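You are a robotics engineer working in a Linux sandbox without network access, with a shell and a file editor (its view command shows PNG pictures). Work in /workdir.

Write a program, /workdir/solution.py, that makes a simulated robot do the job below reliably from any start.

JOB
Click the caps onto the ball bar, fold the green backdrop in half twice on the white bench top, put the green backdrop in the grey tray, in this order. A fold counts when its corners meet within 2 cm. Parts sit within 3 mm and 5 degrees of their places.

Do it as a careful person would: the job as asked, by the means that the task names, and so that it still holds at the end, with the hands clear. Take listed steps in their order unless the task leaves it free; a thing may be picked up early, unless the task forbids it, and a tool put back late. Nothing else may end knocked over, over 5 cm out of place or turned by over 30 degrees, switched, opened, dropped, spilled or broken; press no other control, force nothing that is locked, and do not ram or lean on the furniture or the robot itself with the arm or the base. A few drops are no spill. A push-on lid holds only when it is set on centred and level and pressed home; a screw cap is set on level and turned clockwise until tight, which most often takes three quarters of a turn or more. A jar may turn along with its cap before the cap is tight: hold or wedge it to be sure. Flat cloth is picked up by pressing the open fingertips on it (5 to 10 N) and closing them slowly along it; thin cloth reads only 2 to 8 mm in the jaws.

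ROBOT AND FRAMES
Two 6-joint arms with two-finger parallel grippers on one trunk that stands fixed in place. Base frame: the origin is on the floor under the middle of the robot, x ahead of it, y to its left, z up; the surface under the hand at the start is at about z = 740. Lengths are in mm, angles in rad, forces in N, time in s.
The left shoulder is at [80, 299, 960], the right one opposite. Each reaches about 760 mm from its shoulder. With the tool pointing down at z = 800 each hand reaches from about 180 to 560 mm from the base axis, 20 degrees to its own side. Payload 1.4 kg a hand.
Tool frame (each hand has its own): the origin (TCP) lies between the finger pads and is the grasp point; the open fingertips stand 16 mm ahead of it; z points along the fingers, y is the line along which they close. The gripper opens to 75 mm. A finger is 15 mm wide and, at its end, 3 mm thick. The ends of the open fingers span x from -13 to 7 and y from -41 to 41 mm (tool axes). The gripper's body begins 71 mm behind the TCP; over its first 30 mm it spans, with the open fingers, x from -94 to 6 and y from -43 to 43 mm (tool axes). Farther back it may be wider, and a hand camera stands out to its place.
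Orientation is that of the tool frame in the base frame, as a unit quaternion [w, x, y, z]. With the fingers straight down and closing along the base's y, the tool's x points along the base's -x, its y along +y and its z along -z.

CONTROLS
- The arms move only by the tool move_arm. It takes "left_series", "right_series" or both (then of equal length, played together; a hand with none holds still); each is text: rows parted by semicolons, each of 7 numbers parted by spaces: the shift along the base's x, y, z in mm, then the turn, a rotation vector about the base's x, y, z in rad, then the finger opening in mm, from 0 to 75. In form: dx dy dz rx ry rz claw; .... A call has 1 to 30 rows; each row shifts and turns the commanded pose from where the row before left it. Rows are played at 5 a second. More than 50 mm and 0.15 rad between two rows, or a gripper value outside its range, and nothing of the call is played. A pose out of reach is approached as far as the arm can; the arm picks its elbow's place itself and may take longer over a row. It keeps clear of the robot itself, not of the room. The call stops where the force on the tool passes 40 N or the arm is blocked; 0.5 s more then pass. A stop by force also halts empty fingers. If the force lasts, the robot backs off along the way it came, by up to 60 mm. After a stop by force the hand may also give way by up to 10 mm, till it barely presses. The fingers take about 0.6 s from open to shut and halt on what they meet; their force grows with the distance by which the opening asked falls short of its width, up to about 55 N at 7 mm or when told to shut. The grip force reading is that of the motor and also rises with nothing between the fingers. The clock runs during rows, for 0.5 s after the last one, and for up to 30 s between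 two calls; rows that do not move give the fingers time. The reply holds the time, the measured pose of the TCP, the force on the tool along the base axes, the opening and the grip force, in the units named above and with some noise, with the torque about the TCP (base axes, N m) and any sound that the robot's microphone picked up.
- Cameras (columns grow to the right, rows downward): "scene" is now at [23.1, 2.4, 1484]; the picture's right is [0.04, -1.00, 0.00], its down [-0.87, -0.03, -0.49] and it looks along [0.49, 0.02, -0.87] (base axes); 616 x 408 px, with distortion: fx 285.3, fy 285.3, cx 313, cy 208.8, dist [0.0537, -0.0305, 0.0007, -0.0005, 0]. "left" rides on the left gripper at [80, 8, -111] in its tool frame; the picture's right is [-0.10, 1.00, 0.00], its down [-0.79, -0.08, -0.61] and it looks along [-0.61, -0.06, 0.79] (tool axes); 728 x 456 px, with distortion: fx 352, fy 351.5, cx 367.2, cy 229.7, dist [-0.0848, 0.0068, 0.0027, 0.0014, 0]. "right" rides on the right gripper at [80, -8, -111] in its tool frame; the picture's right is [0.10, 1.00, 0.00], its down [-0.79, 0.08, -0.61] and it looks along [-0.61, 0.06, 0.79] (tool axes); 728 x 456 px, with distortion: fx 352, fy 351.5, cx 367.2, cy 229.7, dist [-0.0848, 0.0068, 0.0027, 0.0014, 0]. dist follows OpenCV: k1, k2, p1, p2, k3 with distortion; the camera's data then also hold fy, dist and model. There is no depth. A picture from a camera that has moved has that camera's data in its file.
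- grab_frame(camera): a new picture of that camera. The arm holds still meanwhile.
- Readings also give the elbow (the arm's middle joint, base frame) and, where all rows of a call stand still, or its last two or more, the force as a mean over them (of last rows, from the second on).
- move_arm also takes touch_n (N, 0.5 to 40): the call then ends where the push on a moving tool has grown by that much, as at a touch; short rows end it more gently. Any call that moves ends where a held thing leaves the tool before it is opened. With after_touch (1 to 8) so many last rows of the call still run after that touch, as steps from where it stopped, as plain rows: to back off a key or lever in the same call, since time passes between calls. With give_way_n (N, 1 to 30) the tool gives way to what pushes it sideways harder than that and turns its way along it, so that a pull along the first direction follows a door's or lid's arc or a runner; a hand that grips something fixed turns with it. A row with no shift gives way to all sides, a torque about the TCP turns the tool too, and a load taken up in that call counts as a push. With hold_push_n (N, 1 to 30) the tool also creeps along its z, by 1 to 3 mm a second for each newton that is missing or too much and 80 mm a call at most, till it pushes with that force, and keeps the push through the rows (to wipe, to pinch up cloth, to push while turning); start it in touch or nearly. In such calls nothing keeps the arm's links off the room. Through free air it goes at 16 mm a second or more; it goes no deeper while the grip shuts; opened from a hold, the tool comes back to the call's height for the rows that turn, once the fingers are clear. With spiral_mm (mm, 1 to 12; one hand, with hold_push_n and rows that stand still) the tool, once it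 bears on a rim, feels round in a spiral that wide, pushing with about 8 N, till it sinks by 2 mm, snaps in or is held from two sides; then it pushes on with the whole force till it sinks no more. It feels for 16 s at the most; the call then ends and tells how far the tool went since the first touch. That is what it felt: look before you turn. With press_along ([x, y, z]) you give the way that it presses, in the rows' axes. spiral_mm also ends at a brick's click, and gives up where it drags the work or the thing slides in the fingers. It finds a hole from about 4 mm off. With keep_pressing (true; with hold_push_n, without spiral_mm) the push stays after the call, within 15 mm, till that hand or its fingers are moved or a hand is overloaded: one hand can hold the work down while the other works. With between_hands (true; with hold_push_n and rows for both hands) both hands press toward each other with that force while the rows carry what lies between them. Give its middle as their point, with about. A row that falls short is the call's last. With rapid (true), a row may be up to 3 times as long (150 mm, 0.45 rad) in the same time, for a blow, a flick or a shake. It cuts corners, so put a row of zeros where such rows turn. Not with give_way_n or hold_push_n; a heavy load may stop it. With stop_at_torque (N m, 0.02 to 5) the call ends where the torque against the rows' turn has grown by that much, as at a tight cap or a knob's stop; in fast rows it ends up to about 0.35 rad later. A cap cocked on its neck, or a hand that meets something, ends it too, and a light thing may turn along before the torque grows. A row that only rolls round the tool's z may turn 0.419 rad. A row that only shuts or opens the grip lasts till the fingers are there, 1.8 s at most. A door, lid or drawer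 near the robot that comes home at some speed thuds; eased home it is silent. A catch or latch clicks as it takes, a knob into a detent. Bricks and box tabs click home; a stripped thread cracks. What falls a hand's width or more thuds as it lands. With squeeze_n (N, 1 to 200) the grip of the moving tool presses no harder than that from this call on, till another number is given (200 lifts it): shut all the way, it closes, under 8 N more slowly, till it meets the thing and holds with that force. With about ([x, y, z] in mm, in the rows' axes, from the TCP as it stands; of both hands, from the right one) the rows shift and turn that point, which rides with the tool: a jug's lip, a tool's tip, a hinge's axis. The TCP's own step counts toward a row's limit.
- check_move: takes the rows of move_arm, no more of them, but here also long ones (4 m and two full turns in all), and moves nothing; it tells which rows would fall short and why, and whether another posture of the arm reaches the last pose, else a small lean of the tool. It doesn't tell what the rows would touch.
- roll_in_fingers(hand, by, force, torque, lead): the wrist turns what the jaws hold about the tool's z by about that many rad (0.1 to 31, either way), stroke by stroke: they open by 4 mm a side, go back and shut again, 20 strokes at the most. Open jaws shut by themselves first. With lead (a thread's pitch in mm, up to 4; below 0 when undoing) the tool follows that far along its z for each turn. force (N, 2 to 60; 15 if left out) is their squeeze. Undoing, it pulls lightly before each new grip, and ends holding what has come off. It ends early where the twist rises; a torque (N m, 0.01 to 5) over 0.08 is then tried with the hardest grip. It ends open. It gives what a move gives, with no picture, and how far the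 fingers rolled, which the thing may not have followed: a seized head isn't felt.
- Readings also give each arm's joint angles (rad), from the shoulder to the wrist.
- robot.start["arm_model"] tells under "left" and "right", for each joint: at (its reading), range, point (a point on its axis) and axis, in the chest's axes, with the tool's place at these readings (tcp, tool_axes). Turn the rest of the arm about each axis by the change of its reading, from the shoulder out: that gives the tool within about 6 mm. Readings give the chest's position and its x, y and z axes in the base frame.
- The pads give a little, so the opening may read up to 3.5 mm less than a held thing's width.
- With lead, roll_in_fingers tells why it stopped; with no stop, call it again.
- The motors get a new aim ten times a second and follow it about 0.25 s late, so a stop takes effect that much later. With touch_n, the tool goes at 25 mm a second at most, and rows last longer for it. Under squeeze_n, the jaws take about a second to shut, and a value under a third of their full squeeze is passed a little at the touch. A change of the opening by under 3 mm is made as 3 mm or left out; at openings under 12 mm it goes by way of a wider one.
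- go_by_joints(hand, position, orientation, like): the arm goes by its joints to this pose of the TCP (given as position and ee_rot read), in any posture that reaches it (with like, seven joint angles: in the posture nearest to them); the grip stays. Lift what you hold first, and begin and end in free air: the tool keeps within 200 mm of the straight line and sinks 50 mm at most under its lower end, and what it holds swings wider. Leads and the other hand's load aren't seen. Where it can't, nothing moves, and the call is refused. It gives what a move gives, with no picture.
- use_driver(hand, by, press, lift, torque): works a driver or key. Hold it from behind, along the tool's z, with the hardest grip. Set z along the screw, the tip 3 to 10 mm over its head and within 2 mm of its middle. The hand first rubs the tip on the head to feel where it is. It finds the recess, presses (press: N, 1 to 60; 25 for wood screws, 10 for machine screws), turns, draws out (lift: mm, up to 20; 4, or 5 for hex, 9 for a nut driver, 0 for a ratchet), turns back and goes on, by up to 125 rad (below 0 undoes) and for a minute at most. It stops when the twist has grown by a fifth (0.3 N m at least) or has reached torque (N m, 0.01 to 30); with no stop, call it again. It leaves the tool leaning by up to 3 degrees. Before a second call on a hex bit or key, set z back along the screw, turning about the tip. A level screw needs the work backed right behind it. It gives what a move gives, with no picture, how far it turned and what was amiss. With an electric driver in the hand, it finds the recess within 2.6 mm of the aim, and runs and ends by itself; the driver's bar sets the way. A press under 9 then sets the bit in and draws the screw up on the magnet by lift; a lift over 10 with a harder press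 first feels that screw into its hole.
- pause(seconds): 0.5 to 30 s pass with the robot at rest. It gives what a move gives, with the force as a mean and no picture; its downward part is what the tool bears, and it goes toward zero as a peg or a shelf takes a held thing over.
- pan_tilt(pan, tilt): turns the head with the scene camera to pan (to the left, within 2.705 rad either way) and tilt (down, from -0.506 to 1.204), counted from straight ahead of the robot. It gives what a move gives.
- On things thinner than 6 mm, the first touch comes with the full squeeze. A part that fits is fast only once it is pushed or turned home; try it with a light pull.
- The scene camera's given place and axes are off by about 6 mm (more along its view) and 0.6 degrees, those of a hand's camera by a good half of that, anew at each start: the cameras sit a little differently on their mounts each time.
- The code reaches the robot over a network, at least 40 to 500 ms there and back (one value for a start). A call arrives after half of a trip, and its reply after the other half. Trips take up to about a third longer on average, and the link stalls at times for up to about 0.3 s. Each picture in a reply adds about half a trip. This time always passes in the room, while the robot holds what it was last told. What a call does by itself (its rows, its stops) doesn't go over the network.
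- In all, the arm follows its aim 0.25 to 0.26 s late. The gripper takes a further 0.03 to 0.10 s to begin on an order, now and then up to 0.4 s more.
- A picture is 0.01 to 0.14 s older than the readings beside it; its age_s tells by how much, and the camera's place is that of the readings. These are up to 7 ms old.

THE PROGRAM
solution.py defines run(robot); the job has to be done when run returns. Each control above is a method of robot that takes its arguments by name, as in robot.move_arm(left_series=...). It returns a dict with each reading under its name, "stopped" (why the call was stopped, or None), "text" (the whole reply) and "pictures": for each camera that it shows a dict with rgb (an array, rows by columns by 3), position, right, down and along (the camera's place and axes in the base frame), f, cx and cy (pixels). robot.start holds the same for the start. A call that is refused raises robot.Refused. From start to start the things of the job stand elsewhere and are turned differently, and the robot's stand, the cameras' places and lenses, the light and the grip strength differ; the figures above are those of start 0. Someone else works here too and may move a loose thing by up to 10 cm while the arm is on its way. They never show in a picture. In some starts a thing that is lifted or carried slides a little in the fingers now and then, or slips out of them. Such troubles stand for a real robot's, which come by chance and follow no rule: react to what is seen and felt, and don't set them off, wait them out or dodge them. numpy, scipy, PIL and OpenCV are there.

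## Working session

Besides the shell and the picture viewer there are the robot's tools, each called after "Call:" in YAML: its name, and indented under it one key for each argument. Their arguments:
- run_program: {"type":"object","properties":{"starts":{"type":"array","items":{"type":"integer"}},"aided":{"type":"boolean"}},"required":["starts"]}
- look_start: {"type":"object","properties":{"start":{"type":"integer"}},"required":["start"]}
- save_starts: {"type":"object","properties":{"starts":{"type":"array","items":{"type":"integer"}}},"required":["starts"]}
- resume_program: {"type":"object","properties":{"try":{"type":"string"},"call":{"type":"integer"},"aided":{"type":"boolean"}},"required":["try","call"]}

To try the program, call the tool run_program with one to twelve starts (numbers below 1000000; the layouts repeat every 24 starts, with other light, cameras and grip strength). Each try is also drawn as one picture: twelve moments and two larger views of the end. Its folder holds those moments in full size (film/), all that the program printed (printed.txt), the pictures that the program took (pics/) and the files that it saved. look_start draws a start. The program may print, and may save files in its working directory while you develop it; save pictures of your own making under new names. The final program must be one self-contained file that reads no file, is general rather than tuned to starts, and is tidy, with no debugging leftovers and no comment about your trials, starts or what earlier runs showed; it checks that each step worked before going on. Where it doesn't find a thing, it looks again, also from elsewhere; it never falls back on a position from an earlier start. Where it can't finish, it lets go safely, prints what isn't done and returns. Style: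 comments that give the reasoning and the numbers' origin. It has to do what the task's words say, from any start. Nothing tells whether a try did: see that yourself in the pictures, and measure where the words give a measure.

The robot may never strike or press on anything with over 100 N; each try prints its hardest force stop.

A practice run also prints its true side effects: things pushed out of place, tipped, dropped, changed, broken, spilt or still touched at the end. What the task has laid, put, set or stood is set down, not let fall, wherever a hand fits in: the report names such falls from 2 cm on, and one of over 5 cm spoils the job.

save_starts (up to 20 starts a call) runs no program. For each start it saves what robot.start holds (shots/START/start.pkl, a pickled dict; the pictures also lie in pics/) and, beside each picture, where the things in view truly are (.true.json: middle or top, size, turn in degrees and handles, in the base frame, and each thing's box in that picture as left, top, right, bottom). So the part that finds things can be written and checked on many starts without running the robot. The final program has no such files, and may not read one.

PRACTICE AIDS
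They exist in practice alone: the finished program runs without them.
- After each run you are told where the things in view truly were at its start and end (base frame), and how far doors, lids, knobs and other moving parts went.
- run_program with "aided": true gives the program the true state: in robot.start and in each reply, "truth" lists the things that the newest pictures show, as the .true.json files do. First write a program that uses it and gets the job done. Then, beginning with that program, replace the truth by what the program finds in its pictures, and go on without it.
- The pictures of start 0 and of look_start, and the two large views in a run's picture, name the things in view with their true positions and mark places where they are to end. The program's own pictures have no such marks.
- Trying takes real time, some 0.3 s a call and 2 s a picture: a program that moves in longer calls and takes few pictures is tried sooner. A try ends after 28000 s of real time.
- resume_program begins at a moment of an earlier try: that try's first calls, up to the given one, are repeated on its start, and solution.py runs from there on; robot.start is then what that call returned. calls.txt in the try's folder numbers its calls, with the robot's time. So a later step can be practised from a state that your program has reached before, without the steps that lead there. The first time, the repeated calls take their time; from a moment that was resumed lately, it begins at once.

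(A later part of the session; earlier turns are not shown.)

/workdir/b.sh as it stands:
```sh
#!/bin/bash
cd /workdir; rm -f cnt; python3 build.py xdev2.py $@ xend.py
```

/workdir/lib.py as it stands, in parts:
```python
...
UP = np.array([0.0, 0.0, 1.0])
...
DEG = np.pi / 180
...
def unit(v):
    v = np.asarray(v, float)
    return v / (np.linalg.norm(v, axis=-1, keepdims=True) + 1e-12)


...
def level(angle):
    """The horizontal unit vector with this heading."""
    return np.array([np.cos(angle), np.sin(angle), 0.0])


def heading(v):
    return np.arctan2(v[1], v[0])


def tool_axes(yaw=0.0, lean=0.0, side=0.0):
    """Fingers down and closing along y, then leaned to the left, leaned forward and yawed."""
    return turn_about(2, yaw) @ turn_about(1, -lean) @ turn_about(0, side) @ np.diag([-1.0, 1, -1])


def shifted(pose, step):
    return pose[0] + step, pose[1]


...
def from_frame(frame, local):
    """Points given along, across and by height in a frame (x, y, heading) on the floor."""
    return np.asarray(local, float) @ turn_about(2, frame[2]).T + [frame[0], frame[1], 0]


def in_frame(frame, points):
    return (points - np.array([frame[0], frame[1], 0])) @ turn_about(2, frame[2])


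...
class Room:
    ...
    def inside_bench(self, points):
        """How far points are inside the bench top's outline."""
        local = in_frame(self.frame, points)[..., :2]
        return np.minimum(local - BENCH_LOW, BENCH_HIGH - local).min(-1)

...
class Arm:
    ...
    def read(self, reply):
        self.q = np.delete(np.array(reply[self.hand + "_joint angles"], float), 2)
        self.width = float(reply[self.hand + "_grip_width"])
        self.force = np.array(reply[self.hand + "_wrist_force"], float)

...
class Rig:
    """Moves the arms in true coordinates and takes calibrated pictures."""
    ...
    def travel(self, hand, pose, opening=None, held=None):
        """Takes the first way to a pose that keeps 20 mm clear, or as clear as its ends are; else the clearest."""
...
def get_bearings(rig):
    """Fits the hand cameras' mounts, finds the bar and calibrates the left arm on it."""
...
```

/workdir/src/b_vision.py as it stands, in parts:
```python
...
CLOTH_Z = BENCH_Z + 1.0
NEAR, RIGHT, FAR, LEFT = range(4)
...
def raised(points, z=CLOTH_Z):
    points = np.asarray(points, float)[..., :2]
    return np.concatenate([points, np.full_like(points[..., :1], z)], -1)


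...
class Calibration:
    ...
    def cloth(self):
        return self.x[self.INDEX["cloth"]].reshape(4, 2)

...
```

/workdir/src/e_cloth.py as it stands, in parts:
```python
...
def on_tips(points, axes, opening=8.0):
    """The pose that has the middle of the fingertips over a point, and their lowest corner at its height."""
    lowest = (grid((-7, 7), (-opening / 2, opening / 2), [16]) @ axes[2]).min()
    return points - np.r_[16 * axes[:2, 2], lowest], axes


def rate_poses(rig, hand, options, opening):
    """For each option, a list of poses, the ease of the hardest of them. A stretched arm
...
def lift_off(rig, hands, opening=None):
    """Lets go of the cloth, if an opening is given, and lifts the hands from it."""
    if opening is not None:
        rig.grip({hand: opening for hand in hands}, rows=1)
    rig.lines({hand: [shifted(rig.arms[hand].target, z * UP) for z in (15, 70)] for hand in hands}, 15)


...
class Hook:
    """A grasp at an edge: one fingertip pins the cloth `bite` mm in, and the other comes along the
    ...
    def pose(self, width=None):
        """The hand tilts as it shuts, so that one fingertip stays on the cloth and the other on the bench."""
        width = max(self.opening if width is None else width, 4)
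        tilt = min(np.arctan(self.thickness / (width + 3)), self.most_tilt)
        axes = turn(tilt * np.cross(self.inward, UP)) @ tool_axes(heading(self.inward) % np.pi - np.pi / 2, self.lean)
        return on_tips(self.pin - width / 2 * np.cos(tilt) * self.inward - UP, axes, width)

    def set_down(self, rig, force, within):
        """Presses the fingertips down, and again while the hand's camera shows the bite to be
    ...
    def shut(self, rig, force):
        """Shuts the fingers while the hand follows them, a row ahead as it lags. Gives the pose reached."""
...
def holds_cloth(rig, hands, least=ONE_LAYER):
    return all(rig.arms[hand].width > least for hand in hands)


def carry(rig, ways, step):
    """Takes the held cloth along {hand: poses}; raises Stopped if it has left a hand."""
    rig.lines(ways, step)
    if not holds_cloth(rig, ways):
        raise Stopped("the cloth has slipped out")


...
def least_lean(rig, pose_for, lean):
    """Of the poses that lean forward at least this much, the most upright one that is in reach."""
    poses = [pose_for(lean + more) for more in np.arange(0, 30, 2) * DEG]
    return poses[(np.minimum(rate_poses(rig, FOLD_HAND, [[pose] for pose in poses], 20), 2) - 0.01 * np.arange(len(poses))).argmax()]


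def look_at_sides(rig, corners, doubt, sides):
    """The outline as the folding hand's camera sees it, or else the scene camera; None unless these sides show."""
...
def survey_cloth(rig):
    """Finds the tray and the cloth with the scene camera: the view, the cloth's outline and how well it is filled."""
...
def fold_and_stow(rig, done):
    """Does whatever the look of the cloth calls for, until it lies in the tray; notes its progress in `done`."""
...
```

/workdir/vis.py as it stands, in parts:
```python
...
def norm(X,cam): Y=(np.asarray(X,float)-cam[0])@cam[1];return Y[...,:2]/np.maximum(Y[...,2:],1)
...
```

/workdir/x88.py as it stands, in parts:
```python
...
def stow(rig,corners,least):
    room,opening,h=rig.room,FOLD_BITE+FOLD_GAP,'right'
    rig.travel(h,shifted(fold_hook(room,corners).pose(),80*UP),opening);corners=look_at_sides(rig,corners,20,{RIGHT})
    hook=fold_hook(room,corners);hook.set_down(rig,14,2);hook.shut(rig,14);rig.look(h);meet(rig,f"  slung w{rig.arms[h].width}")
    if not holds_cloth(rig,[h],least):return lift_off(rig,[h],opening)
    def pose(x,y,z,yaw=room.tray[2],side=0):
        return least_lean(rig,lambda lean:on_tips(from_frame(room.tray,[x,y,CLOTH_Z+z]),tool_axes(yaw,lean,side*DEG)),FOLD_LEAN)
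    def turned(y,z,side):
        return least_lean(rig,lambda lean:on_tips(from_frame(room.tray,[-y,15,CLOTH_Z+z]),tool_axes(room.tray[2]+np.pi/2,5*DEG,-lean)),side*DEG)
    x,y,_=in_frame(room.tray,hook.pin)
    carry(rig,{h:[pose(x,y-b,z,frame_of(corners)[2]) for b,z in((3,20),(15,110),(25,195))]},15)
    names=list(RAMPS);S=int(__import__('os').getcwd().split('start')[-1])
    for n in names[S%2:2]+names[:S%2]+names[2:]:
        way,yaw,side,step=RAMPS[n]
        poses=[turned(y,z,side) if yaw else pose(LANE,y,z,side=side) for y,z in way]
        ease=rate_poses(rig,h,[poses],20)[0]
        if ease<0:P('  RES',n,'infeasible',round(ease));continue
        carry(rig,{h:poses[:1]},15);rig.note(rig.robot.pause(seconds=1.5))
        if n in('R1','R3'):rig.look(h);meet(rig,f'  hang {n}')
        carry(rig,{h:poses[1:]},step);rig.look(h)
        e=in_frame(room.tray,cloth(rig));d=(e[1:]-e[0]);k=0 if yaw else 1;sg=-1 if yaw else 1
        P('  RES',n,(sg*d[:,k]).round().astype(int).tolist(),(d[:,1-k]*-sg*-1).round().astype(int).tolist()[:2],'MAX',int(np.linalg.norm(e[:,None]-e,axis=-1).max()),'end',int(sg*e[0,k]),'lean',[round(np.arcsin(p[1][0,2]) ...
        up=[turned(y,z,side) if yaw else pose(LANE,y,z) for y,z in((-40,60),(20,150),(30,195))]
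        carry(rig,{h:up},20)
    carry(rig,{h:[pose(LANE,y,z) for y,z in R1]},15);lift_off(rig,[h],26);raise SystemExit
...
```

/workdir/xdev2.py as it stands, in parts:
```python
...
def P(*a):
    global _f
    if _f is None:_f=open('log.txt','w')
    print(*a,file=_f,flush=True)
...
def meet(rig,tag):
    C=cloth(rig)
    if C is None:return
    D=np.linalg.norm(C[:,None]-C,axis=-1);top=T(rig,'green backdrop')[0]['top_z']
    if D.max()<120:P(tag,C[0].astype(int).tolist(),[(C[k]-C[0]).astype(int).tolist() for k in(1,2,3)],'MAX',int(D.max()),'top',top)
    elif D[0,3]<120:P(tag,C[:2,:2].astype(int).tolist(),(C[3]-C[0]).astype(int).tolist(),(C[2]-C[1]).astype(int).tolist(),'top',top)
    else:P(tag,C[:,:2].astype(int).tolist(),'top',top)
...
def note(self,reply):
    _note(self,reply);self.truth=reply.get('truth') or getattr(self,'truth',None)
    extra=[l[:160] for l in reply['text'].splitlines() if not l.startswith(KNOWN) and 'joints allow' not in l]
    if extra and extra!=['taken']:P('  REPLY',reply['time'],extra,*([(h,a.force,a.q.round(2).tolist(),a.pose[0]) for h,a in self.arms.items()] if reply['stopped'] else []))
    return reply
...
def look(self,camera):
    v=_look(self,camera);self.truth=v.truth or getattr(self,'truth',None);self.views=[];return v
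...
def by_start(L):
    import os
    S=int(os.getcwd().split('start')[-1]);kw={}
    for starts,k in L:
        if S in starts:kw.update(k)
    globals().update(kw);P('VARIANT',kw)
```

Call:
run_program:
  starts: [57,58,62,63,64,65,66,67,68,69,70,71]
  aided: true

```text
start 57: the program ran to its end; ended at 511 s after 273 calls; force stops 0; side effects: none; picture: runs/204_start57/film.png
truly, at the start (base frame, mm): sphere cap middle [479.0, 462.0, 759.0], turned -106.0 degrees; sphere cap middle [410.0, 474.0, 759.0], turned -73.0 degrees; sphere cap middle [641.0, 430.0, 759.0], turned 80.0 degrees; sphere cap middle [327.0, 424.0, 759.0], turned 62.0 degrees; green backdrop middle [524.0, 84.0, 741.0], its own corners [[344.0, 247.0, 741.0], [402.0, -128.0, 741.0], [706.0, -79.0, 741.0], [645.0, 294.0, 742.0]], 99% lying open; white bench top top [548.0, -245.0, 740.0], turned -90.0 degrees; tray top [513.0, -323.0, 744.0], turned -87.0 degrees; ball bar middle [433.0, 340.0, 771.0], turned -90.0 degrees
truly, at the end (base frame, mm): sphere cap middle [479.0, 462.0, 759.0], turned -106.0 degrees; sphere cap middle [410.0, 474.0, 759.0], turned -73.0 degrees; sphere cap middle [641.0, 430.0, 759.0], turned 80.0 degrees; sphere cap middle [327.0, 424.0, 759.0], turned 62.0 degrees; green backdrop middle [486.0, -327.0, 752.0], its own corners [[555.0, -213.0, 746.0], [543.0, -244.0, 755.0], [539.0, -230.0, 754.0], [522.0, -223.0, 752.0]], 25% lying open; white bench top top [548.0, -245.0, 740.0], turned -90.0 degrees; tray top [513.0, -323.0, 744.0], turned -87.0 degrees; grey tray middle [513.0, -323.0, 752.0], turned -87.0 degrees; hexagon post middle [517.0, -496.0, 776.0], turned -90.0 degrees; hexagon post middle [459.0, -496.0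, 776.0], turned -90.0 degrees; hexagon post middle [575.0, -496.0, 776.0], turned -90.0 degrees; hexagon post middle [401.0, -496.0, 776.0], turned -90.0 degrees; post holder middle [488.0, -525.0, 747.0], turned -90.0 degrees; hexagon post middle [517.0, -554.0, 776.0], turned -90.0 degrees; hexagon post middle [459.0, -554.0, 776.0], turned -90.0 degrees; hexagon post middle [575.0, -554.0, 776.0], turned -90.0 degrees

start 58: the program ran to its end; ended at 517 s after 214 calls; force stops 0; side effects: none; picture: runs/204_start58/film.png
truly, at the start (base frame, mm): sphere cap middle [613.0, 347.0, 759.0], turned -86.0 degrees; sphere cap middle [408.0, 371.0, 759.0], turned -10.0 degrees; sphere cap middle [248.0, 357.0, 759.0], turned 78.0 degrees; sphere cap middle [350.0, 429.0, 759.0], turned 177.0 degrees; green backdrop middle [444.0, 21.0, 741.0], its own corners [[277.0, 197.0, 741.0], [306.0, -181.0, 741.0], [613.0, -156.0, 741.0], [580.0, 221.0, 742.0]], 99% lying open; white bench top top [498.0, -295.0, 740.0], turned -90.0 degrees; tray top [436.0, -350.0, 744.0], turned -103.0 degrees; ball bar middle [383.0, 290.0, 771.0], turned -90.0 degrees
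truly, at the end (base frame, mm): sphere cap middle [613.0, 347.0, 759.0], turned -86.0 degrees; sphere cap middle [408.0, 371.0, 759.0], turned -10.0 degrees; sphere cap middle [248.0, 357.0, 759.0], turned 78.0 degrees; sphere cap middle [350.0, 429.0, 759.0], turned 177.0 degrees; green backdrop middle [408.0, -351.0, 749.0], its own corners [[489.0, -268.0, 745.0], [505.0, -288.0, 751.0], [495.0, -269.0, 753.0], [490.0, -270.0, 748.0]], 26% lying open; white bench top top [498.0, -295.0, 740.0], turned -90.0 degrees; tray top [436.0, -350.0, 744.0], turned -103.0 degrees; grey tray middle [436.0, -350.0, 752.0], turned -103.0 degrees; hexagon post middle [409.0, -546.0, 776.0], turned -90.0 degrees; hexagon post middle [351.0, -546.0, 776.0], turned -90.0 degrees; hexagon post middle [467.0, -546.0, 776.0], turned -90.0 degrees; hexagon post middle [525.0, -546.0, 776.0], turned -90.0 degrees; post holder middle [438.0, -575.0, 747.0], turned -90.0 degrees; hexagon post middle [409.0, -604.0, 776.0], turned -90.0 degrees; hexagon post middle [351.0, -604.0, 776.0], turned -90.0 degrees; hexagon post middle [467.0, -604.0, 776.0], turned -90.0 degrees

start 62: the program ran to its end; ended at 463 s after 244 calls; force stops 0; side effects: none; picture: runs/204_start62/film.png
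truly, at the start (base frame, mm): sphere cap middle [348.0, 418.0, 759.0], turned 40.0 degrees; sphere cap middle [507.0, 416.0, 759.0], turned -142.0 degrees; sphere cap middle [647.0, 445.0, 759.0], turned -14.0 degrees; sphere cap middle [434.0, 502.0, 759.0], turned 154.0 degrees; green backdrop middle [552.0, 63.0, 741.0], its own corners [[372.0, 226.0, 741.0], [430.0, -149.0, 741.0], [734.0, -100.0, 741.0], [673.0, 273.0, 742.0]], 99% lying open; white bench top top [598.0, -245.0, 740.0], turned -90.0 degrees; tray top [507.0, -312.0, 744.0], turned -95.0 degrees; ball bar middle [483.0, 340.0, 771.0], turned -90.0 degrees
truly, at the end (base frame, mm): sphere cap middle [348.0, 418.0, 759.0], turned 40.0 degrees; sphere cap middle [507.0, 416.0, 759.0], turned -142.0 degrees; sphere cap middle [647.0, 445.0, 759.0], turned -14.0 degrees; sphere cap middle [434.0, 502.0, 759.0], turned 154.0 degrees; green backdrop middle [482.0, -315.0, 749.0], its own corners [[553.0, -225.0, 745.0], [566.0, -237.0, 754.0], [551.0, -216.0, 752.0], [551.0, -219.0, 748.0]], 26% lying open; white bench top top [598.0, -245.0, 740.0], turned -90.0 degrees; tray top [507.0, -312.0, 744.0], turned -95.0 degrees; grey tray middle [507.0, -312.0, 752.0], turned -95.0 degrees; hexagon post middle [509.0, -496.0, 776.0], turned -90.0 degrees; hexagon post middle [451.0, -496.0, 776.0], turned -90.0 degrees; hexagon post middle [567.0, -496.0, 776.0], turned -90.0 degrees; post holder middle [538.0, -525.0, 747.0], turned -90.0 degrees; hexagon post middle [509.0, -554.0, 776.0], turned -90.0 degrees; hexagon post middle [451.0, -554.0, 776.0], turned -90.0 degrees; hexagon post middle [625.0, -496.0, 776.0], turned -90.0 degrees; hexagon post middle [567.0, -554.0, 776.0], turned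 -90.0 degrees

start 63: the program ran to its end; ended at 464 s after 234 calls; force stops 0; side effects: none; picture: runs/204_start63/film.png
truly, at the start (base frame, mm): sphere cap middle [350.0, 372.0, 759.0], turned -45.0 degrees; sphere cap middle [578.0, 387.0, 759.0], turned 165.0 degrees; sphere cap middle [447.0, 442.0, 759.0], turned 16.0 degrees; sphere cap middle [781.0, 330.0, 759.0], turned -118.0 degrees; green backdrop middle [533.0, 34.0, 741.0], its own corners [[368.0, 213.0, 741.0], [393.0, -166.0, 741.0], [700.0, -145.0, 741.0], [672.0, 233.0, 742.0]], 99% lying open; white bench top top [598.0, -295.0, 740.0], turned -90.0 degrees; tray top [506.0, -339.0, 744.0], turned -98.0 degrees; ball bar middle [483.0, 290.0, 771.0], turned -90.0 degrees
truly, at the end (base frame, mm): sphere cap middle [350.0, 372.0, 759.0], turned -45.0 degrees; sphere cap middle [578.0, 387.0, 759.0], turned 165.0 degrees; sphere cap middle [447.0, 442.0, 759.0], turned 16.0 degrees; sphere cap middle [781.0, 330.0, 759.0], turned -118.0 degrees; green backdrop middle [485.0, -341.0, 750.0], its own corners [[564.0, -254.0, 745.0], [561.0, -265.0, 754.0], [562.0, -252.0, 753.0], [570.0, -261.0, 748.0]], 24% lying open; white bench top top [598.0, -295.0, 740.0], turned -90.0 degrees; tray top [506.0, -339.0, 744.0], turned -98.0 degrees; grey tray middle [506.0, -339.0, 752.0], turned -98.0 degrees; hexagon post middle [509.0, -546.0, 776.0], turned -90.0 degrees; hexagon post middle [451.0, -546.0, 776.0], turned -90.0 degrees; hexagon post middle [567.0, -546.0, 776.0], turned -90.0 degrees; post holder middle [538.0, -575.0, 747.0], turned -90.0 degrees; hexagon post middle [625.0, -546.0, 776.0], turned -90.0 degrees; hexagon post middle [509.0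, -604.0, 776.0], turned -90.0 degrees; hexagon post middle [451.0, -604.0, 776.0], turned -90.0 degrees; hexagon post middle [567.0, -604.0, 776.0], turned -90.0 degrees

start 64: the program ran to its end; ended at 482 s after 232 calls; force stops 0; side effects: none; picture: runs/204_start64/film.png
truly, at the start (base frame, mm): sphere cap middle [461.0, 491.0, 759.0], turned -159.0 degrees; sphere cap middle [387.0, 483.0, 759.0], turned 9.0 degrees; sphere cap middle [443.0, 409.0, 759.0], turned 5.0 degrees; sphere cap middle [593.0, 415.0, 759.0], turned 107.0 degrees; green backdrop middle [504.0, 84.0, 741.0], its own corners [[342.0, 265.0, 741.0], [361.0, -114.0, 741.0], [668.0, -97.0, 741.0], [646.0, 281.0, 742.0]], 99% lying open; white bench top top [598.0, -245.0, 740.0], turned -90.0 degrees; tray top [548.0, -310.0, 744.0], turned -82.0 degrees; ball bar middle [483.0, 340.0, 771.0], turned -90.0 degrees
truly, at the end (base frame, mm): sphere cap middle [461.0, 491.0, 759.0], turned -159.0 degrees; sphere cap middle [387.0, 483.0, 759.0], turned 9.0 degrees; sphere cap middle [443.0, 409.0, 759.0], turned 5.0 degrees; sphere cap middle [593.0, 415.0, 759.0], turned 107.0 degrees; green backdrop middle [525.0, -317.0, 749.0], its own corners [[576.0, -214.0, 746.0], [604.0, -230.0, 749.0], [578.0, -208.0, 752.0], [579.0, -218.0, 747.0]], 27% lying open; white bench top top [598.0, -245.0, 740.0], turned -90.0 degrees; tray top [548.0, -310.0, 744.0], turned -82.0 degrees; grey tray middle [548.0, -310.0, 752.0], turned -82.0 degrees; hexagon post middle [509.0, -496.0, 776.0], turned -90.0 degrees; hexagon post middle [567.0, -496.0, 776.0], turned -90.0 degrees; hexagon post middle [451.0, -496.0, 776.0], turned -90.0 degrees; hexagon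 post middle [625.0, -496.0, 776.0], turned -90.0 degrees; post holder middle [538.0, -525.0, 747.0], turned -90.0 degrees; hexagon post middle [509.0, -554.0, 776.0], turned -90.0 degrees; hexagon post middle [567.0, -554.0, 776.0], turned -90.0 degrees; hexagon post middle [625.0, -554.0, 776.0], turned -90.0 degrees

start 65: the program ran to its end; ended at 415 s after 213 calls; force stops 0; side effects: none; picture: runs/204_start65/film.png
truly, at the start (base frame, mm): sphere cap middle [508.0, 433.0, 759.0], turned -56.0 degrees; sphere cap middle [333.0, 426.0, 759.0], turned -16.0 degrees; sphere cap middle [365.0, 503.0, 759.0], turned -76.0 degrees; sphere cap middle [437.0, 438.0, 759.0], turned -80.0 degrees; green backdrop middle [439.0, 61.0, 741.0], its own corners [[267.0, 233.0, 741.0], [306.0, -145.0, 741.0], [612.0, -111.0, 741.0], [570.0, 265.0, 742.0]], 99% lying open; white bench top top [498.0, -245.0, 740.0], turned -90.0 degrees; tray top [390.0, -287.0, 744.0], turned -96.0 degrees; ball bar middle [383.0, 340.0, 771.0], turned -90.0 degrees; grey tray middle [390.0, -287.0, 752.0], turned -96.0 degrees
truly, at the end (base frame, mm): sphere cap middle [508.0, 433.0, 759.0], turned -56.0 degrees; sphere cap middle [333.0, 426.0, 759.0], turned -16.0 degrees; sphere cap middle [365.0, 503.0, 759.0], turned -76.0 degrees; sphere cap middle [437.0, 438.0, 759.0], turned -80.0 degrees; green backdrop middle [362.0, -291.0, 749.0], its own corners [[435.0, -209.0, 745.0], [444.0, -208.0, 753.0], [437.0, -193.0, 754.0], [435.0, -204.0, 747.0]], 26% lying open; white bench top top [498.0, -245.0, 740.0], turned -90.0 degrees; tray top [390.0, -287.0, 744.0], turned -96.0 degrees; grey tray middle [390.0, -287.0, 752.0], turned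 -96.0 degrees; hexagon post middle [351.0, -496.0, 776.0], turned -90.0 degrees; hexagon post middle [409.0, -496.0, 776.0], turned -90.0 degrees; hexagon post middle [467.0, -496.0, 776.0], turned -90.0 degrees; post holder middle [438.0, -525.0, 747.0], turned -90.0 degrees; hexagon post middle [351.0, -554.0, 776.0], turned -90.0 degrees; hexagon post middle [409.0, -554.0, 776.0], turned -90.0 degrees; hexagon post middle [525.0, -496.0, 776.0], turned -90.0 degrees; hexagon post middle [467.0, -554.0, 776.0], turned -90.0 degrees

start 66: the program ran to its end; ended at 463 s after 236 calls; force stops 0; side effects: none; picture: runs/204_start66/film.png
truly, at the start (base frame, mm): sphere cap middle [361.0, 476.0, 759.0], turned -163.0 degrees; sphere cap middle [566.0, 517.0, 759.0], turned -25.0 degrees; sphere cap middle [460.0, 465.0, 759.0], turned -28.0 degrees; sphere cap middle [412.0, 550.0, 759.0], turned -141.0 degrees; green backdrop middle [544.0, 106.0, 741.0], its own corners [[374.0, 279.0, 741.0], [409.0, -99.0, 741.0], [715.0, -69.0, 741.0], [677.0, 308.0, 742.0]], 99% lying open; white bench top top [598.0, -195.0, 740.0], turned -90.0 degrees; tray top [554.0, -236.0, 744.0], turned -95.0 degrees; ball bar middle [483.0, 390.0, 771.0], turned -90.0 degrees; grey tray middle [554.0, -236.0, 752.0], turned -95.0 degrees
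truly, at the end (base frame, mm): sphere cap middle [361.0, 476.0, 759.0], turned -163.0 degrees; sphere cap middle [566.0, 517.0, 759.0], turned -25.0 degrees; sphere cap middle [460.0, 465.0, 759.0], turned -28.0 degrees; sphere cap middle [412.0, 550.0, 759.0], turned -141.0 degrees; green backdrop middle [538.0, -252.0, 749.0], its own corners [[639.0, -201.0, 745.0], [639.0, -190.0, 755.0], [640.0, -186.0, 751.0], [637.0, -205.0, 747.0]], 25% lying open; white bench top top [598.0, -195.0, 740.0], turned -90.0 degrees; tray top [554.0, -236.0, 744.0], turned -95.0 degrees; grey tray middle [554.0, -236.0, 752.0], turned -95.0 degrees; hexagon post middle [509.0, -446.0, 776.0], turned -90.0 degrees; hexagon post middle [567.0, -446.0, 776.0], turned -90.0 degrees; hexagon post middle [451.0, -446.0, 776.0], turned -90.0 degrees; hexagon post middle [625.0, -446.0, 776.0], turned -90.0 degrees; post holder middle [538.0, -475.0, 747.0], turned -90.0 degrees; hexagon post middle [509.0, -504.0, 776.0], turned -90.0 degrees; hexagon post middle [567.0, -504.0, 776.0], turned -90.0 degrees; hexagon post middle [625.0, -504.0, 776.0], turned -90.0 degrees

start 67: the program ran to its end; ended at 497 s after 231 calls; force stops 0; side effects: none; picture: runs/204_start67/film.png
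truly, at the start (base frame, mm): sphere cap middle [404.0, 438.0, 759.0], turned 81.0 degrees; sphere cap middle [676.0, 289.0, 759.0], turned -82.0 degrees; sphere cap middle [561.0, 446.0, 759.0], turned 6.0 degrees; sphere cap middle [535.0, 361.0, 759.0], turned -132.0 degrees; green backdrop middle [486.0, 23.0, 741.0], its own corners [[292.0, 169.0, 741.0], [384.0, -199.0, 741.0], [682.0, -123.0, 741.0], [587.0, 243.0, 742.0]], 99% lying open; white bench top top [548.0, -295.0, 740.0], turned -90.0 degrees; tray top [502.0, -354.0, 744.0], turned -78.0 degrees; ball bar middle [433.0, 290.0, 771.0], turned -90.0 degrees
truly, at the end (base frame, mm): sphere cap middle [404.0, 438.0, 759.0], turned 81.0 degrees; sphere cap middle [676.0, 289.0, 759.0], turned -82.0 degrees; sphere cap middle [561.0, 446.0, 759.0], turned 6.0 degrees; sphere cap middle [535.0, 361.0, 759.0], turned -132.0 degrees; green backdrop middle [478.0, -372.0, 749.0], its own corners [[517.0, -265.0, 745.0], [537.0, -273.0, 755.0], [524.0, -260.0, 751.0], [521.0, -265.0, 747.0]], 26% lying open; white bench top top [548.0, -295.0, 740.0], turned -90.0 degrees; tray top [502.0, -354.0, 744.0], turned -78.0 degrees; grey tray middle [502.0, -354.0, 752.0], turned -78.0 degrees; hexagon post middle [517.0, -546.0, 776.0], turned -90.0 degrees; hexagon post middle [459.0, -546.0, 776.0], turned -90.0 degrees; hexagon post middle [575.0, -546.0, 776.0], turned -90.0 degrees; hexagon post middle [401.0, -546.0, 776.0], turned -90.0 degrees; post holder middle [488.0, -575.0, 747.0], turned -90.0 degrees; hexagon post middle [517.0, -604.0, 776.0], turned -90.0 degrees; hexagon post middle [459.0, -604.0, 776.0], turned -90.0 degrees; hexagon post middle [575.0, -604.0, 776.0], turned -90.0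 degrees

start 68: the program ran to its end; ended at 390 s after 234 calls; force stops 0; side effects: none; picture: runs/204_start68/film.png
truly, at the start (base frame, mm): sphere cap middle [320.0, 382.0, 759.0], turned -110.0 degrees; sphere cap middle [403.0, 364.0, 759.0], turned -147.0 degrees; sphere cap middle [569.0, 369.0, 759.0], turned 33.0 degrees; sphere cap middle [496.0, 410.0, 759.0], turned -72.0 degrees; green backdrop middle [529.0, 22.0, 741.0], its own corners [[353.0, 189.0, 741.0], [402.0, -187.0, 741.0], [707.0, -145.0, 741.0], [654.0, 229.0, 742.0]], 99% lying open; white bench top top [548.0, -295.0, 740.0], turned -90.0 degrees; tray top [511.0, -373.0, 744.0], turned -92.0 degrees; ball bar middle [433.0, 290.0, 771.0], turned -90.0 degrees
truly, at the end (base frame, mm): sphere cap middle [320.0, 382.0, 759.0], turned -110.0 degrees; sphere cap middle [403.0, 364.0, 759.0], turned -147.0 degrees; sphere cap middle [569.0, 369.0, 759.0], turned 33.0 degrees; sphere cap middle [496.0, 410.0, 759.0], turned -72.0 degrees; green backdrop middle [441.0, -8.0, 745.0], its own corners [[501.0, 89.0, 741.0], [504.0, 89.0, 749.0], [503.0, 91.0, 746.0], [503.0, 87.0, 743.0]], 24% lying open; white bench top top [548.0, -295.0, 740.0], turned -90.0 degrees; grey tray middle [511.0, -373.0, 752.0], turned -92.0 degrees; ball bar middle [433.0, 290.0, 771.0], turned -90.0 degrees

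start 69: the program ran to its end; ended at 444 s after 217 calls; force stops 0; side effects: none; picture: runs/204_start69/film.png
truly, at the start (base frame, mm): sphere cap middle [370.0, 455.0, 759.0], turned -120.0 degrees; sphere cap middle [619.0, 414.0, 759.0], turned 10.0 degrees; sphere cap middle [451.0, 467.0, 759.0], turned 89.0 degrees; sphere cap middle [574.0, 498.0, 759.0], turned 10.0 degrees; green backdrop middle [548.0, 82.0, 741.0], its own corners [[397.0, 273.0, 741.0], [393.0, -107.0, 741.0], [701.0, -109.0, 741.0], [702.0, 269.0, 742.0]], 99% lying open; white bench top top [598.0, -245.0, 740.0], turned -90.0 degrees; tray top [559.0, -289.0, 744.0], turned -78.0 degrees; ball bar middle [483.0, 340.0, 771.0], turned -90.0 degrees
truly, at the end (base frame, mm): sphere cap middle [370.0, 455.0, 759.0], turned -120.0 degrees; sphere cap middle [619.0, 414.0, 759.0], turned 10.0 degrees; sphere cap middle [451.0, 467.0, 759.0], turned 89.0 degrees; sphere cap middle [574.0, 498.0, 759.0], turned 10.0 degrees; green backdrop middle [536.0, -293.0, 749.0], its own corners [[570.0, -181.0, 745.0], [596.0, -196.0, 753.0], [577.0, -180.0, 753.0], [572.0, -185.0, 747.0]], 26% lying open; white bench top top [598.0, -245.0, 740.0], turned -90.0 degrees; tray top [559.0, -289.0, 744.0], turned -78.0 degrees; grey tray middle [559.0, -289.0, 752.0], turned -78.0 degrees; hexagon post middle [567.0, -496.0, 776.0], turned -90.0 degrees; hexagon post middle [509.0, -496.0, 776.0], turned -90.0 degrees; hexagon post middle [625.0, -496.0, 776.0], turned -90.0 degrees; post holder middle [538.0, -525.0, 747.0], turned -90.0 degrees; hexagon post middle [567.0, -554.0, 776.0], turned -90.0 degrees; hexagon post middle [625.0, -554.0, 776.0], turned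 -90.0 degrees; short cage bar middle [476.0, -662.0, 748.0], turned -90.0 degrees; cage base plate middle [578.0, -730.0, 747.0], turned -90.0 degrees

start 70: the program ran to its end; ended at 368 s after 207 calls; force stops 0; side effects: none; picture: runs/204_start70/film.png
truly, at the start (base frame, mm): sphere cap middle [537.0, 354.0, 759.0], turned -4.0 degrees; sphere cap middle [519.0, 467.0, 759.0], turned 0.0 degrees; sphere cap middle [398.0, 358.0, 759.0], turned -22.0 degrees; sphere cap middle [747.0, 352.0, 759.0], turned 144.0 degrees; green backdrop middle [540.0, 39.0, 741.0], its own corners [[379.0, 221.0, 741.0], [396.0, -159.0, 741.0], [703.0, -143.0, 741.0], [683.0, 235.0, 742.0]], 99% lying open; white bench top top [598.0, -295.0, 740.0], turned -90.0 degrees; tray top [598.0, -346.0, 744.0], turned -97.0 degrees; ball bar middle [483.0, 290.0, 771.0], turned -90.0 degrees; red reject bin middle [60.0, 661.0, 1010.0], turned 0.0 degrees
truly, at the end (base frame, mm): sphere cap middle [537.0, 354.0, 759.0], turned -4.0 degrees; sphere cap middle [519.0, 467.0, 759.0], turned 0.0 degrees; sphere cap middle [398.0, 358.0, 759.0], turned -22.0 degrees; sphere cap middle [747.0, 352.0, 759.0], turned 144.0 degrees; green backdrop middle [444.0, 3.0, 744.0], its own corners [[490.0, 112.0, 741.0], [496.0, 99.0, 751.0], [493.0, 111.0, 749.0], [492.0, 109.0, 744.0]], 25% lying open; white bench top top [598.0, -295.0, 740.0], turned -90.0 degrees; grey tray middle [598.0, -346.0, 752.0], turned -97.0 degrees; ball bar middle [483.0, 290.0, 771.0], turned -90.0 degrees

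start 71: the program ran to its end; ended at 455 s after 228 calls; force stops 0; side effects: none; picture: runs/204_start71/film.png
truly, at the start (base frame, mm): sphere cap middle [336.0, 365.0, 759.0], turned 175.0 degrees; sphere cap middle [380.0, 443.0, 759.0], turned 52.0 degrees; sphere cap middle [415.0, 368.0, 759.0], turned -154.0 degrees; sphere cap middle [703.0, 337.0, 759.0], turned 179.0 degrees; green backdrop middle [485.0, 37.0, 741.0], its own corners [[307.0, 203.0, 741.0], [360.0, -173.0, 741.0], [665.0, -129.0, 741.0], [609.0, 245.0, 742.0]], 99% lying open; white bench top top [598.0, -295.0, 740.0], turned -90.0 degrees; tray top [508.0, -344.0, 744.0], turned -82.0 degrees; ball bar middle [483.0, 290.0, 771.0], turned -90.0 degrees; red reject bin middle [60.0, 661.0, 1010.0], turned 0.0 degrees
truly, at the end (base frame, mm): sphere cap middle [336.0, 365.0, 759.0], turned 175.0 degrees; sphere cap middle [380.0, 443.0, 759.0], turned 52.0 degrees; sphere cap middle [415.0, 368.0, 759.0], turned -154.0 degrees; sphere cap middle [703.0, 337.0, 759.0], turned 179.0 degrees; green backdrop middle [483.0, -353.0, 749.0], its own corners [[533.0, -255.0, 745.0], [546.0, -254.0, 753.0], [534.0, -239.0, 753.0], [539.0, -255.0, 747.0]], 27% lying open; white bench top top [598.0, -295.0, 740.0], turned -90.0 degrees; tray top [508.0, -344.0, 744.0], turned -82.0 degrees; grey tray middle [508.0, -344.0, 752.0], turned -82.0 degrees; hexagon post middle [509.0, -546.0, 776.0], turned -90.0 degrees; hexagon post middle [451.0, -546.0, 776.0], turned -90.0 degrees; hexagon post middle [567.0, -546.0, 776.0], turned -90.0 degrees; post holder middle [538.0, -575.0, 747.0], turned -90.0 degrees; hexagon post middle [625.0, -546.0, 776.0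], turned -90.0 degrees; hexagon post middle [509.0, -604.0, 776.0], turned -90.0 degrees; hexagon post middle [567.0, -604.0, 776.0], turned -90.0 degrees; hexagon post middle [625.0, -604.0, 776.0], turned -90.0 degrees
```

```bash
cd /workdir && python3 sum.py 204 | cut -c1-260; for s in 57 58 62 63 64 65 66 67 69 71; do echo -n "$s: "; grep -E "RES" runs/204_start$s/log.txt | sed -E 's/ +RES //; s/, /,/g; s/ lean.*//; s/ MAX /=/; s/ end /e/; s/infeasible/--/' | tr '\n' ' '; echo; done
```

```text
57: F1x2[0,-3,2][1,1,1] L0 b40.8x2 w6.7 | 5,-9,7 6,-5,4 0,-3,2=12/17 | b55.9 w4.4 | 8,-9,7 7,-4,4 1,-3,2=13/28 | b55.4 w7.0
58: F1x2[1,-3,2][0,3,1] L0 b39.7x1 w4.4 | 2,-1,8 3,5,4 0,-3,2=8/21 | b53.8 w8.9
62: F1x2[0,-2,2][0,1,2] L4 b40.9x2 w5.4 | 2,-2,9 0,9,5 0,-3,2=12/20 | b55.1 w8.4
63: F1x3[1,-4,2][-8,-1,2] L0 b40.6x2 w6.2 | 1,-7,8 -2,6,5 1,-5,2=13/24 | b54.0 w8.6
64: F1x3[-1,-3,2][1,3,1] L0 b39.7x2 w6.0 | 4,-2,8 4,2,4 -1,-2,2=9/19 | b52.9 w8.8
65: F1x2[-1,-1,2][3,3,1] L4 b40.3x1 w4.5 | 2,-11,9 3,0,4 -1,-3,2=14/18 | b54.3 w7.3
66: F1x2[2,-2,2][3,2,1] L12 b40.0x2 w5.1 | -1,0,8 1,2,4 2,-3,2=8/18 | b54.7 w8.1
67: F1x3[0,-3,2][1,2,1] L0 b40.8x2 w3.8 | 4,1,8 2,12,5 0,-3,2=15/23 | b55.6 w8.6
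68: F1x4[2,-2,2][1,5,2] L0 b40.1x2 w4.2 | 3,1,8 2,2,5 1,-1,2=8/17 | b53.5 w6.1 | 3,0,8 2,2,5 2,-2,2=8/27 | EXC TypeError("'NoneType' object is not subscriptable") ['run:try:fold
69: F1x2[1,-3,2][0,2,2] L4 b40.5x1 w4.0 | 2,-9,9 -1,0,4 1,-4,2=12/17 | b54.9 w8.4
70: F1x2[1,-3,2][1,2,2] L0 b39.7x2 w4.1 | 3,-9,10 2,-2,6 0,-3,2=13/16 | b54.3 w3.8 | 6,-13,10 3,-1,8 2,-3,3=17/28 | EXC TypeError("'NoneType' object is not subscriptable") ['run:try:fold
71: F1x3[1,-2,2][1,2,1] L0 b40.6x1 w4.1 | 1,5,7 2,8,3 0,-3,2=11/18 | b55.5 w9.1
57: R3 [-21,-6,-4] [7,10]=22e68 R1 [-20,-7,-1] [-11,-16]=27e87 R0 [-16,-3,0] [-15,-22]=31e93 R2 [-20,-7,-2] [-13,-20]=34e87 R4 [-21,-7,0] [-13,-19]=36e76 R5 [-26,-11,-4] [-12,-21]=35e89 R6 [-29,-13,-3] [10,18]=36e65 
58: R1 [-8,3,-3] [9,6]=14e86 R3 [-17,-3,-7] [-15,-9]=24e71 R0 [-8,2,-3] [6,2]=13e91 R2 [-13,0,-3] [14,6]=21e86 R4 [-5,5,-3] [13,8]=17e70 R5 [-19,-4,-7] [16,7]=25e89 R6 [-17,-3,-6] [-22,-11]=28e65 
62: R1 [-15,-1,-4] [9,5]=20e96 R3 [-18,-2,-5] [-12,-7]=24e72 R0 [-4,5,0] [10,6]=14e91 R2 [-13,4,-4] [12,2]=20e85 R4 [-6,4,-2] [25,19]=26e64 R5 [-27,-7,-9] [23,12]=36e97 R6 [-20,-2,-3] [-20,-9]=30e69 
63: R3 [-8,5,-4] [11,13]=15e62 R1 [-3,10,-2] [-6,-8]=18e82 R0 [-6,6,1] [5,0]=13e95 R2 [-8,4,-6] [-9,-8]=17e85 R4 [12,24,-5] [-13,-11]=31e46 R5 [-18,-3,-10] [3,5]=20e96 R6 [-11,1,-9] [2,1]=14e56 
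64: R1 [-13,1,-4] [10,5]=17e91 R3 [-14,1,-4] [-15,-6]=21e76 R0 [-4,7,0] [9,3]=13e92 R2 [-14,7,-1] [20,4]=26e84 R4 [6,16,-6] [15,7]=22e69 R5 [-21,5,-2] [27,7]=34e88 R6 [-21,0,-5] [-24,-9]=32e78 
65: R3 [-15,-2,-4] [-12,-8]=20e78 R1 [-6,4,-4] [16,12]=18e83 R0 [-6,6,0] [17,9]=20e92 R2 [-5,8,0] [20,13]=21e78 R4 [13,21,-1] [12,9]=23e53 R5 [-12,2,-1] [7,3]=16e86 R6 [-12,0,-3] [-20,-14]=25e68 
66: R1 [3,5,-3] [-1,2]=9e45 R3 [-5,1,-4] [-4,-6]=10e64 R0 [22,24,-3] [-9,-7]=28e64 R2 [-1,4,-2] [-4,-2]=13e50 R4 -- -28 R5 [-9,-1,-9] [2,1]=13e85 R6 [-13,-6,-8] [-12,-11]=20e65 
67: R3 [-16,-3,-7] [-10,-8]=21e65 R1 [-13,2,-3] [17,11]=23e83 R0 [-9,5,5] [13,6]=22e87 R2 [-12,3,-1] [13,5]=20e81 R4 [-10,3,1] [13,7]=19e73 R5 [-15,2,-1] [16,6]=24e83 R6 [-15,1,-2] [-14,-7]=23e56 
69: R3 [-16,-1,-4] [-9,-3]=20e79 R1 [-16,0,-3] [12,5]=21e101 R0 [-10,4,0] [6,2]=15e104 R2 [-13,6,3] [11,0]=21e93 R4 [-12,3,-1] [8,4]=16e93 R5 [-19,-3,-5] [9,3]=22e97 R6 [-18,-2,-5] [-13,-5]=23e78 
71: R3 [-10,3,-4] [-4,1]=13e69 R1 [-5,8,-1] [2,-3]=14e87 R0 [19,27,19] [11,10]=32e75 R2 [-9,5,-3] [13,9]=18e89 R4 [1,10,0] [14,13]=18e80 R5 [-2,13,0] [5,1]=15e88 R6 [-4,7,-1] [-14,-11]=16e56 
```

```bash
cd /workdir && python3 - <<'E'
s=open('src/e_cloth.py').read()
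s=s.replace("tool_axes(heading(self.inward) % np.pi - np.pi / 2, self.lean)","tool_axes((heading(self.inward) - np.pi / 4) % np.pi - np.pi / 4, self.lean)")
open('src/e_cloth.py','w').write(s)
E
cat > x89.py <<'E'
ND,NB=97.,52.
RAMPS={'N2':([(115,185),(113,150),(10,108),(-48,45),(-62,14)],1),'N1':([(112,185),(110,150),(0,108),(-60,45),(-75,14)],0),
'N3':([(112,185),(108,140),(45,95),(-15,45),(-35,14)],1),'N4':([(115,185),(113,150),(10,108),(-48,45),(-62,14)],1)}
def near_hook(c,lean):return Hook(c[1]+ND*unit(c[0]-c[1]),level(heading(c[0]-c[1])-np.pi/2),lean,NB,11,4.7,12*DEG)
def stow(rig,corners,least):
    room,opening,h=rig.room,NB+11,'right'
    leans=np.arange(3,30,3)*DEG;r=rate_poses(rig,h,[[near_hook(corners,l).pose(),near_hook(corners,l).pose(0)] for l in leans],opening);lean=leans[(np.minimum(r,3)-leans).argmax()]
    rig.travel(h,shifted(near_hook(corners,lean+3*DEG).pose(),80*UP),opening);c=look_at_sides(rig,corners,20,{NEAR});corners=corners if c is None else c
    hook=near_hook(corners,lean);P('  nearhook',lean/DEG,r.max(),room.inside_bench(corners).min())
    if not hook.set_down(rig,14,2):return lift_off(rig,[h])
    hook.shut(rig,14);rig.look(h);meet(rig,f"  slung w{rig.arms[h].width}")
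    if not holds_cloth(rig,[h],3):return lift_off(rig,[h],opening)
    yaw0=heading(hook.inward)
    def pose(t,z,rot,side=0):
        if rot:return least_lean(rig,lambda a:on_tips(from_frame(room.tray,[-20+ND-97,-t,CLOTH_Z+z]),tool_axes(room.tray[2],a,side*DEG)),3*DEG)
        return least_lean(rig,lambda a:on_tips(from_frame(room.tray,[t,ND-97,CLOTH_Z+z]),tool_axes(room.tray[2]+np.pi/2,3*DEG,-a)),0)
    carry(rig,{h:[least_lean(rig,lambda a:on_tips(raised(hook.pin)+z*UP+b*hook.inward,tool_axes(yaw0+np.pi/2,a)),lean) for b,z in((0,20),(0,110),(0,185))]},15)
    rig.look(h);meet(rig,'  lifted')
    S=int(__import__('os').getcwd().split('start')[-1])
    for n in (['N2','N1'] if S%2 else ['N1','N2'])+['N3','N4']:
        way,rot=RAMPS[n];side=15*(n=='N4')
        poses=[pose(t,z,rot,side) for t,z in way];ease=rate_poses(rig,h,[poses],20)[0]
        if ease<0:P('  RES',n,'infeasible',round(ease));continue
        carry(rig,{h:poses[:1]},15);rig.note(rig.robot.pause(seconds=1.5))
        if n in('N1','N2'):rig.look(h);meet(rig,f'  hang {n}');n=='N2' and rig.look('scene')
        carry(rig,{h:poses[1:]},10);rig.look(h)
        e=in_frame(room.tray+[0,0,-rot*np.pi/2],cloth(rig));d=(e[1:]-e[0])
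        P('  RES',n,d[:,1].round().astype(int).tolist(),d[:,0].round().astype(int).tolist(),'MAX',int(np.linalg.norm(e[:,None]-e,axis=-1).max()),'end',int(e[0,0]),int(e[0,1]),'lean',[round(np.arcsin(p[1][0,2])/DEG) for p in poses[::2]])
        if n=='N4':break
        carry(rig,{h:[pose(t,z,rot) for t,z in((-40,60),(0,140),(10,185))]},20)
    lift_off(rig,[h],26);view,corners,fill=survey_cloth(rig);meet(rig,'  true0');raise SystemExit
def run(robot):
    by_start(VAR)
    rig=Rig(robot);get_bearings(rig)
    try:fold_and_stow(rig,set())
    except SystemExit:pass
E
cat > xv.py <<'E'
VAR=[((72,73,74,75,76,77),dict(ND=97.)),((78,79,80,81,82,83),dict(ND=118.))]
E
./b.sh x89.py xv.py; grep -n "def tool_axes" -A6 src/*.py; grep -n "^NEAR\|NEAR, " src/b_vision.py | head -3
```

```text
src/a_base.py:50:def tool_axes(yaw=0.0, lean=0.0, side=0.0):
src/a_base.py-51-    """Fingers down and closing along y, then leaned to the left, leaned forward and yawed."""
src/a_base.py-52-    return turn_about(2, yaw) @ turn_about(1, -lean) @ turn_about(0, side) @ np.diag([-1.0, 1, -1])
src/a_base.py-53-
src/a_base.py-54-
src/a_base.py-55-def shifted(pose, step):
src/a_base.py-56-    return pose[0] + step, pose[1]
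355:NEAR, RIGHT, FAR, LEFT = range(4)
```

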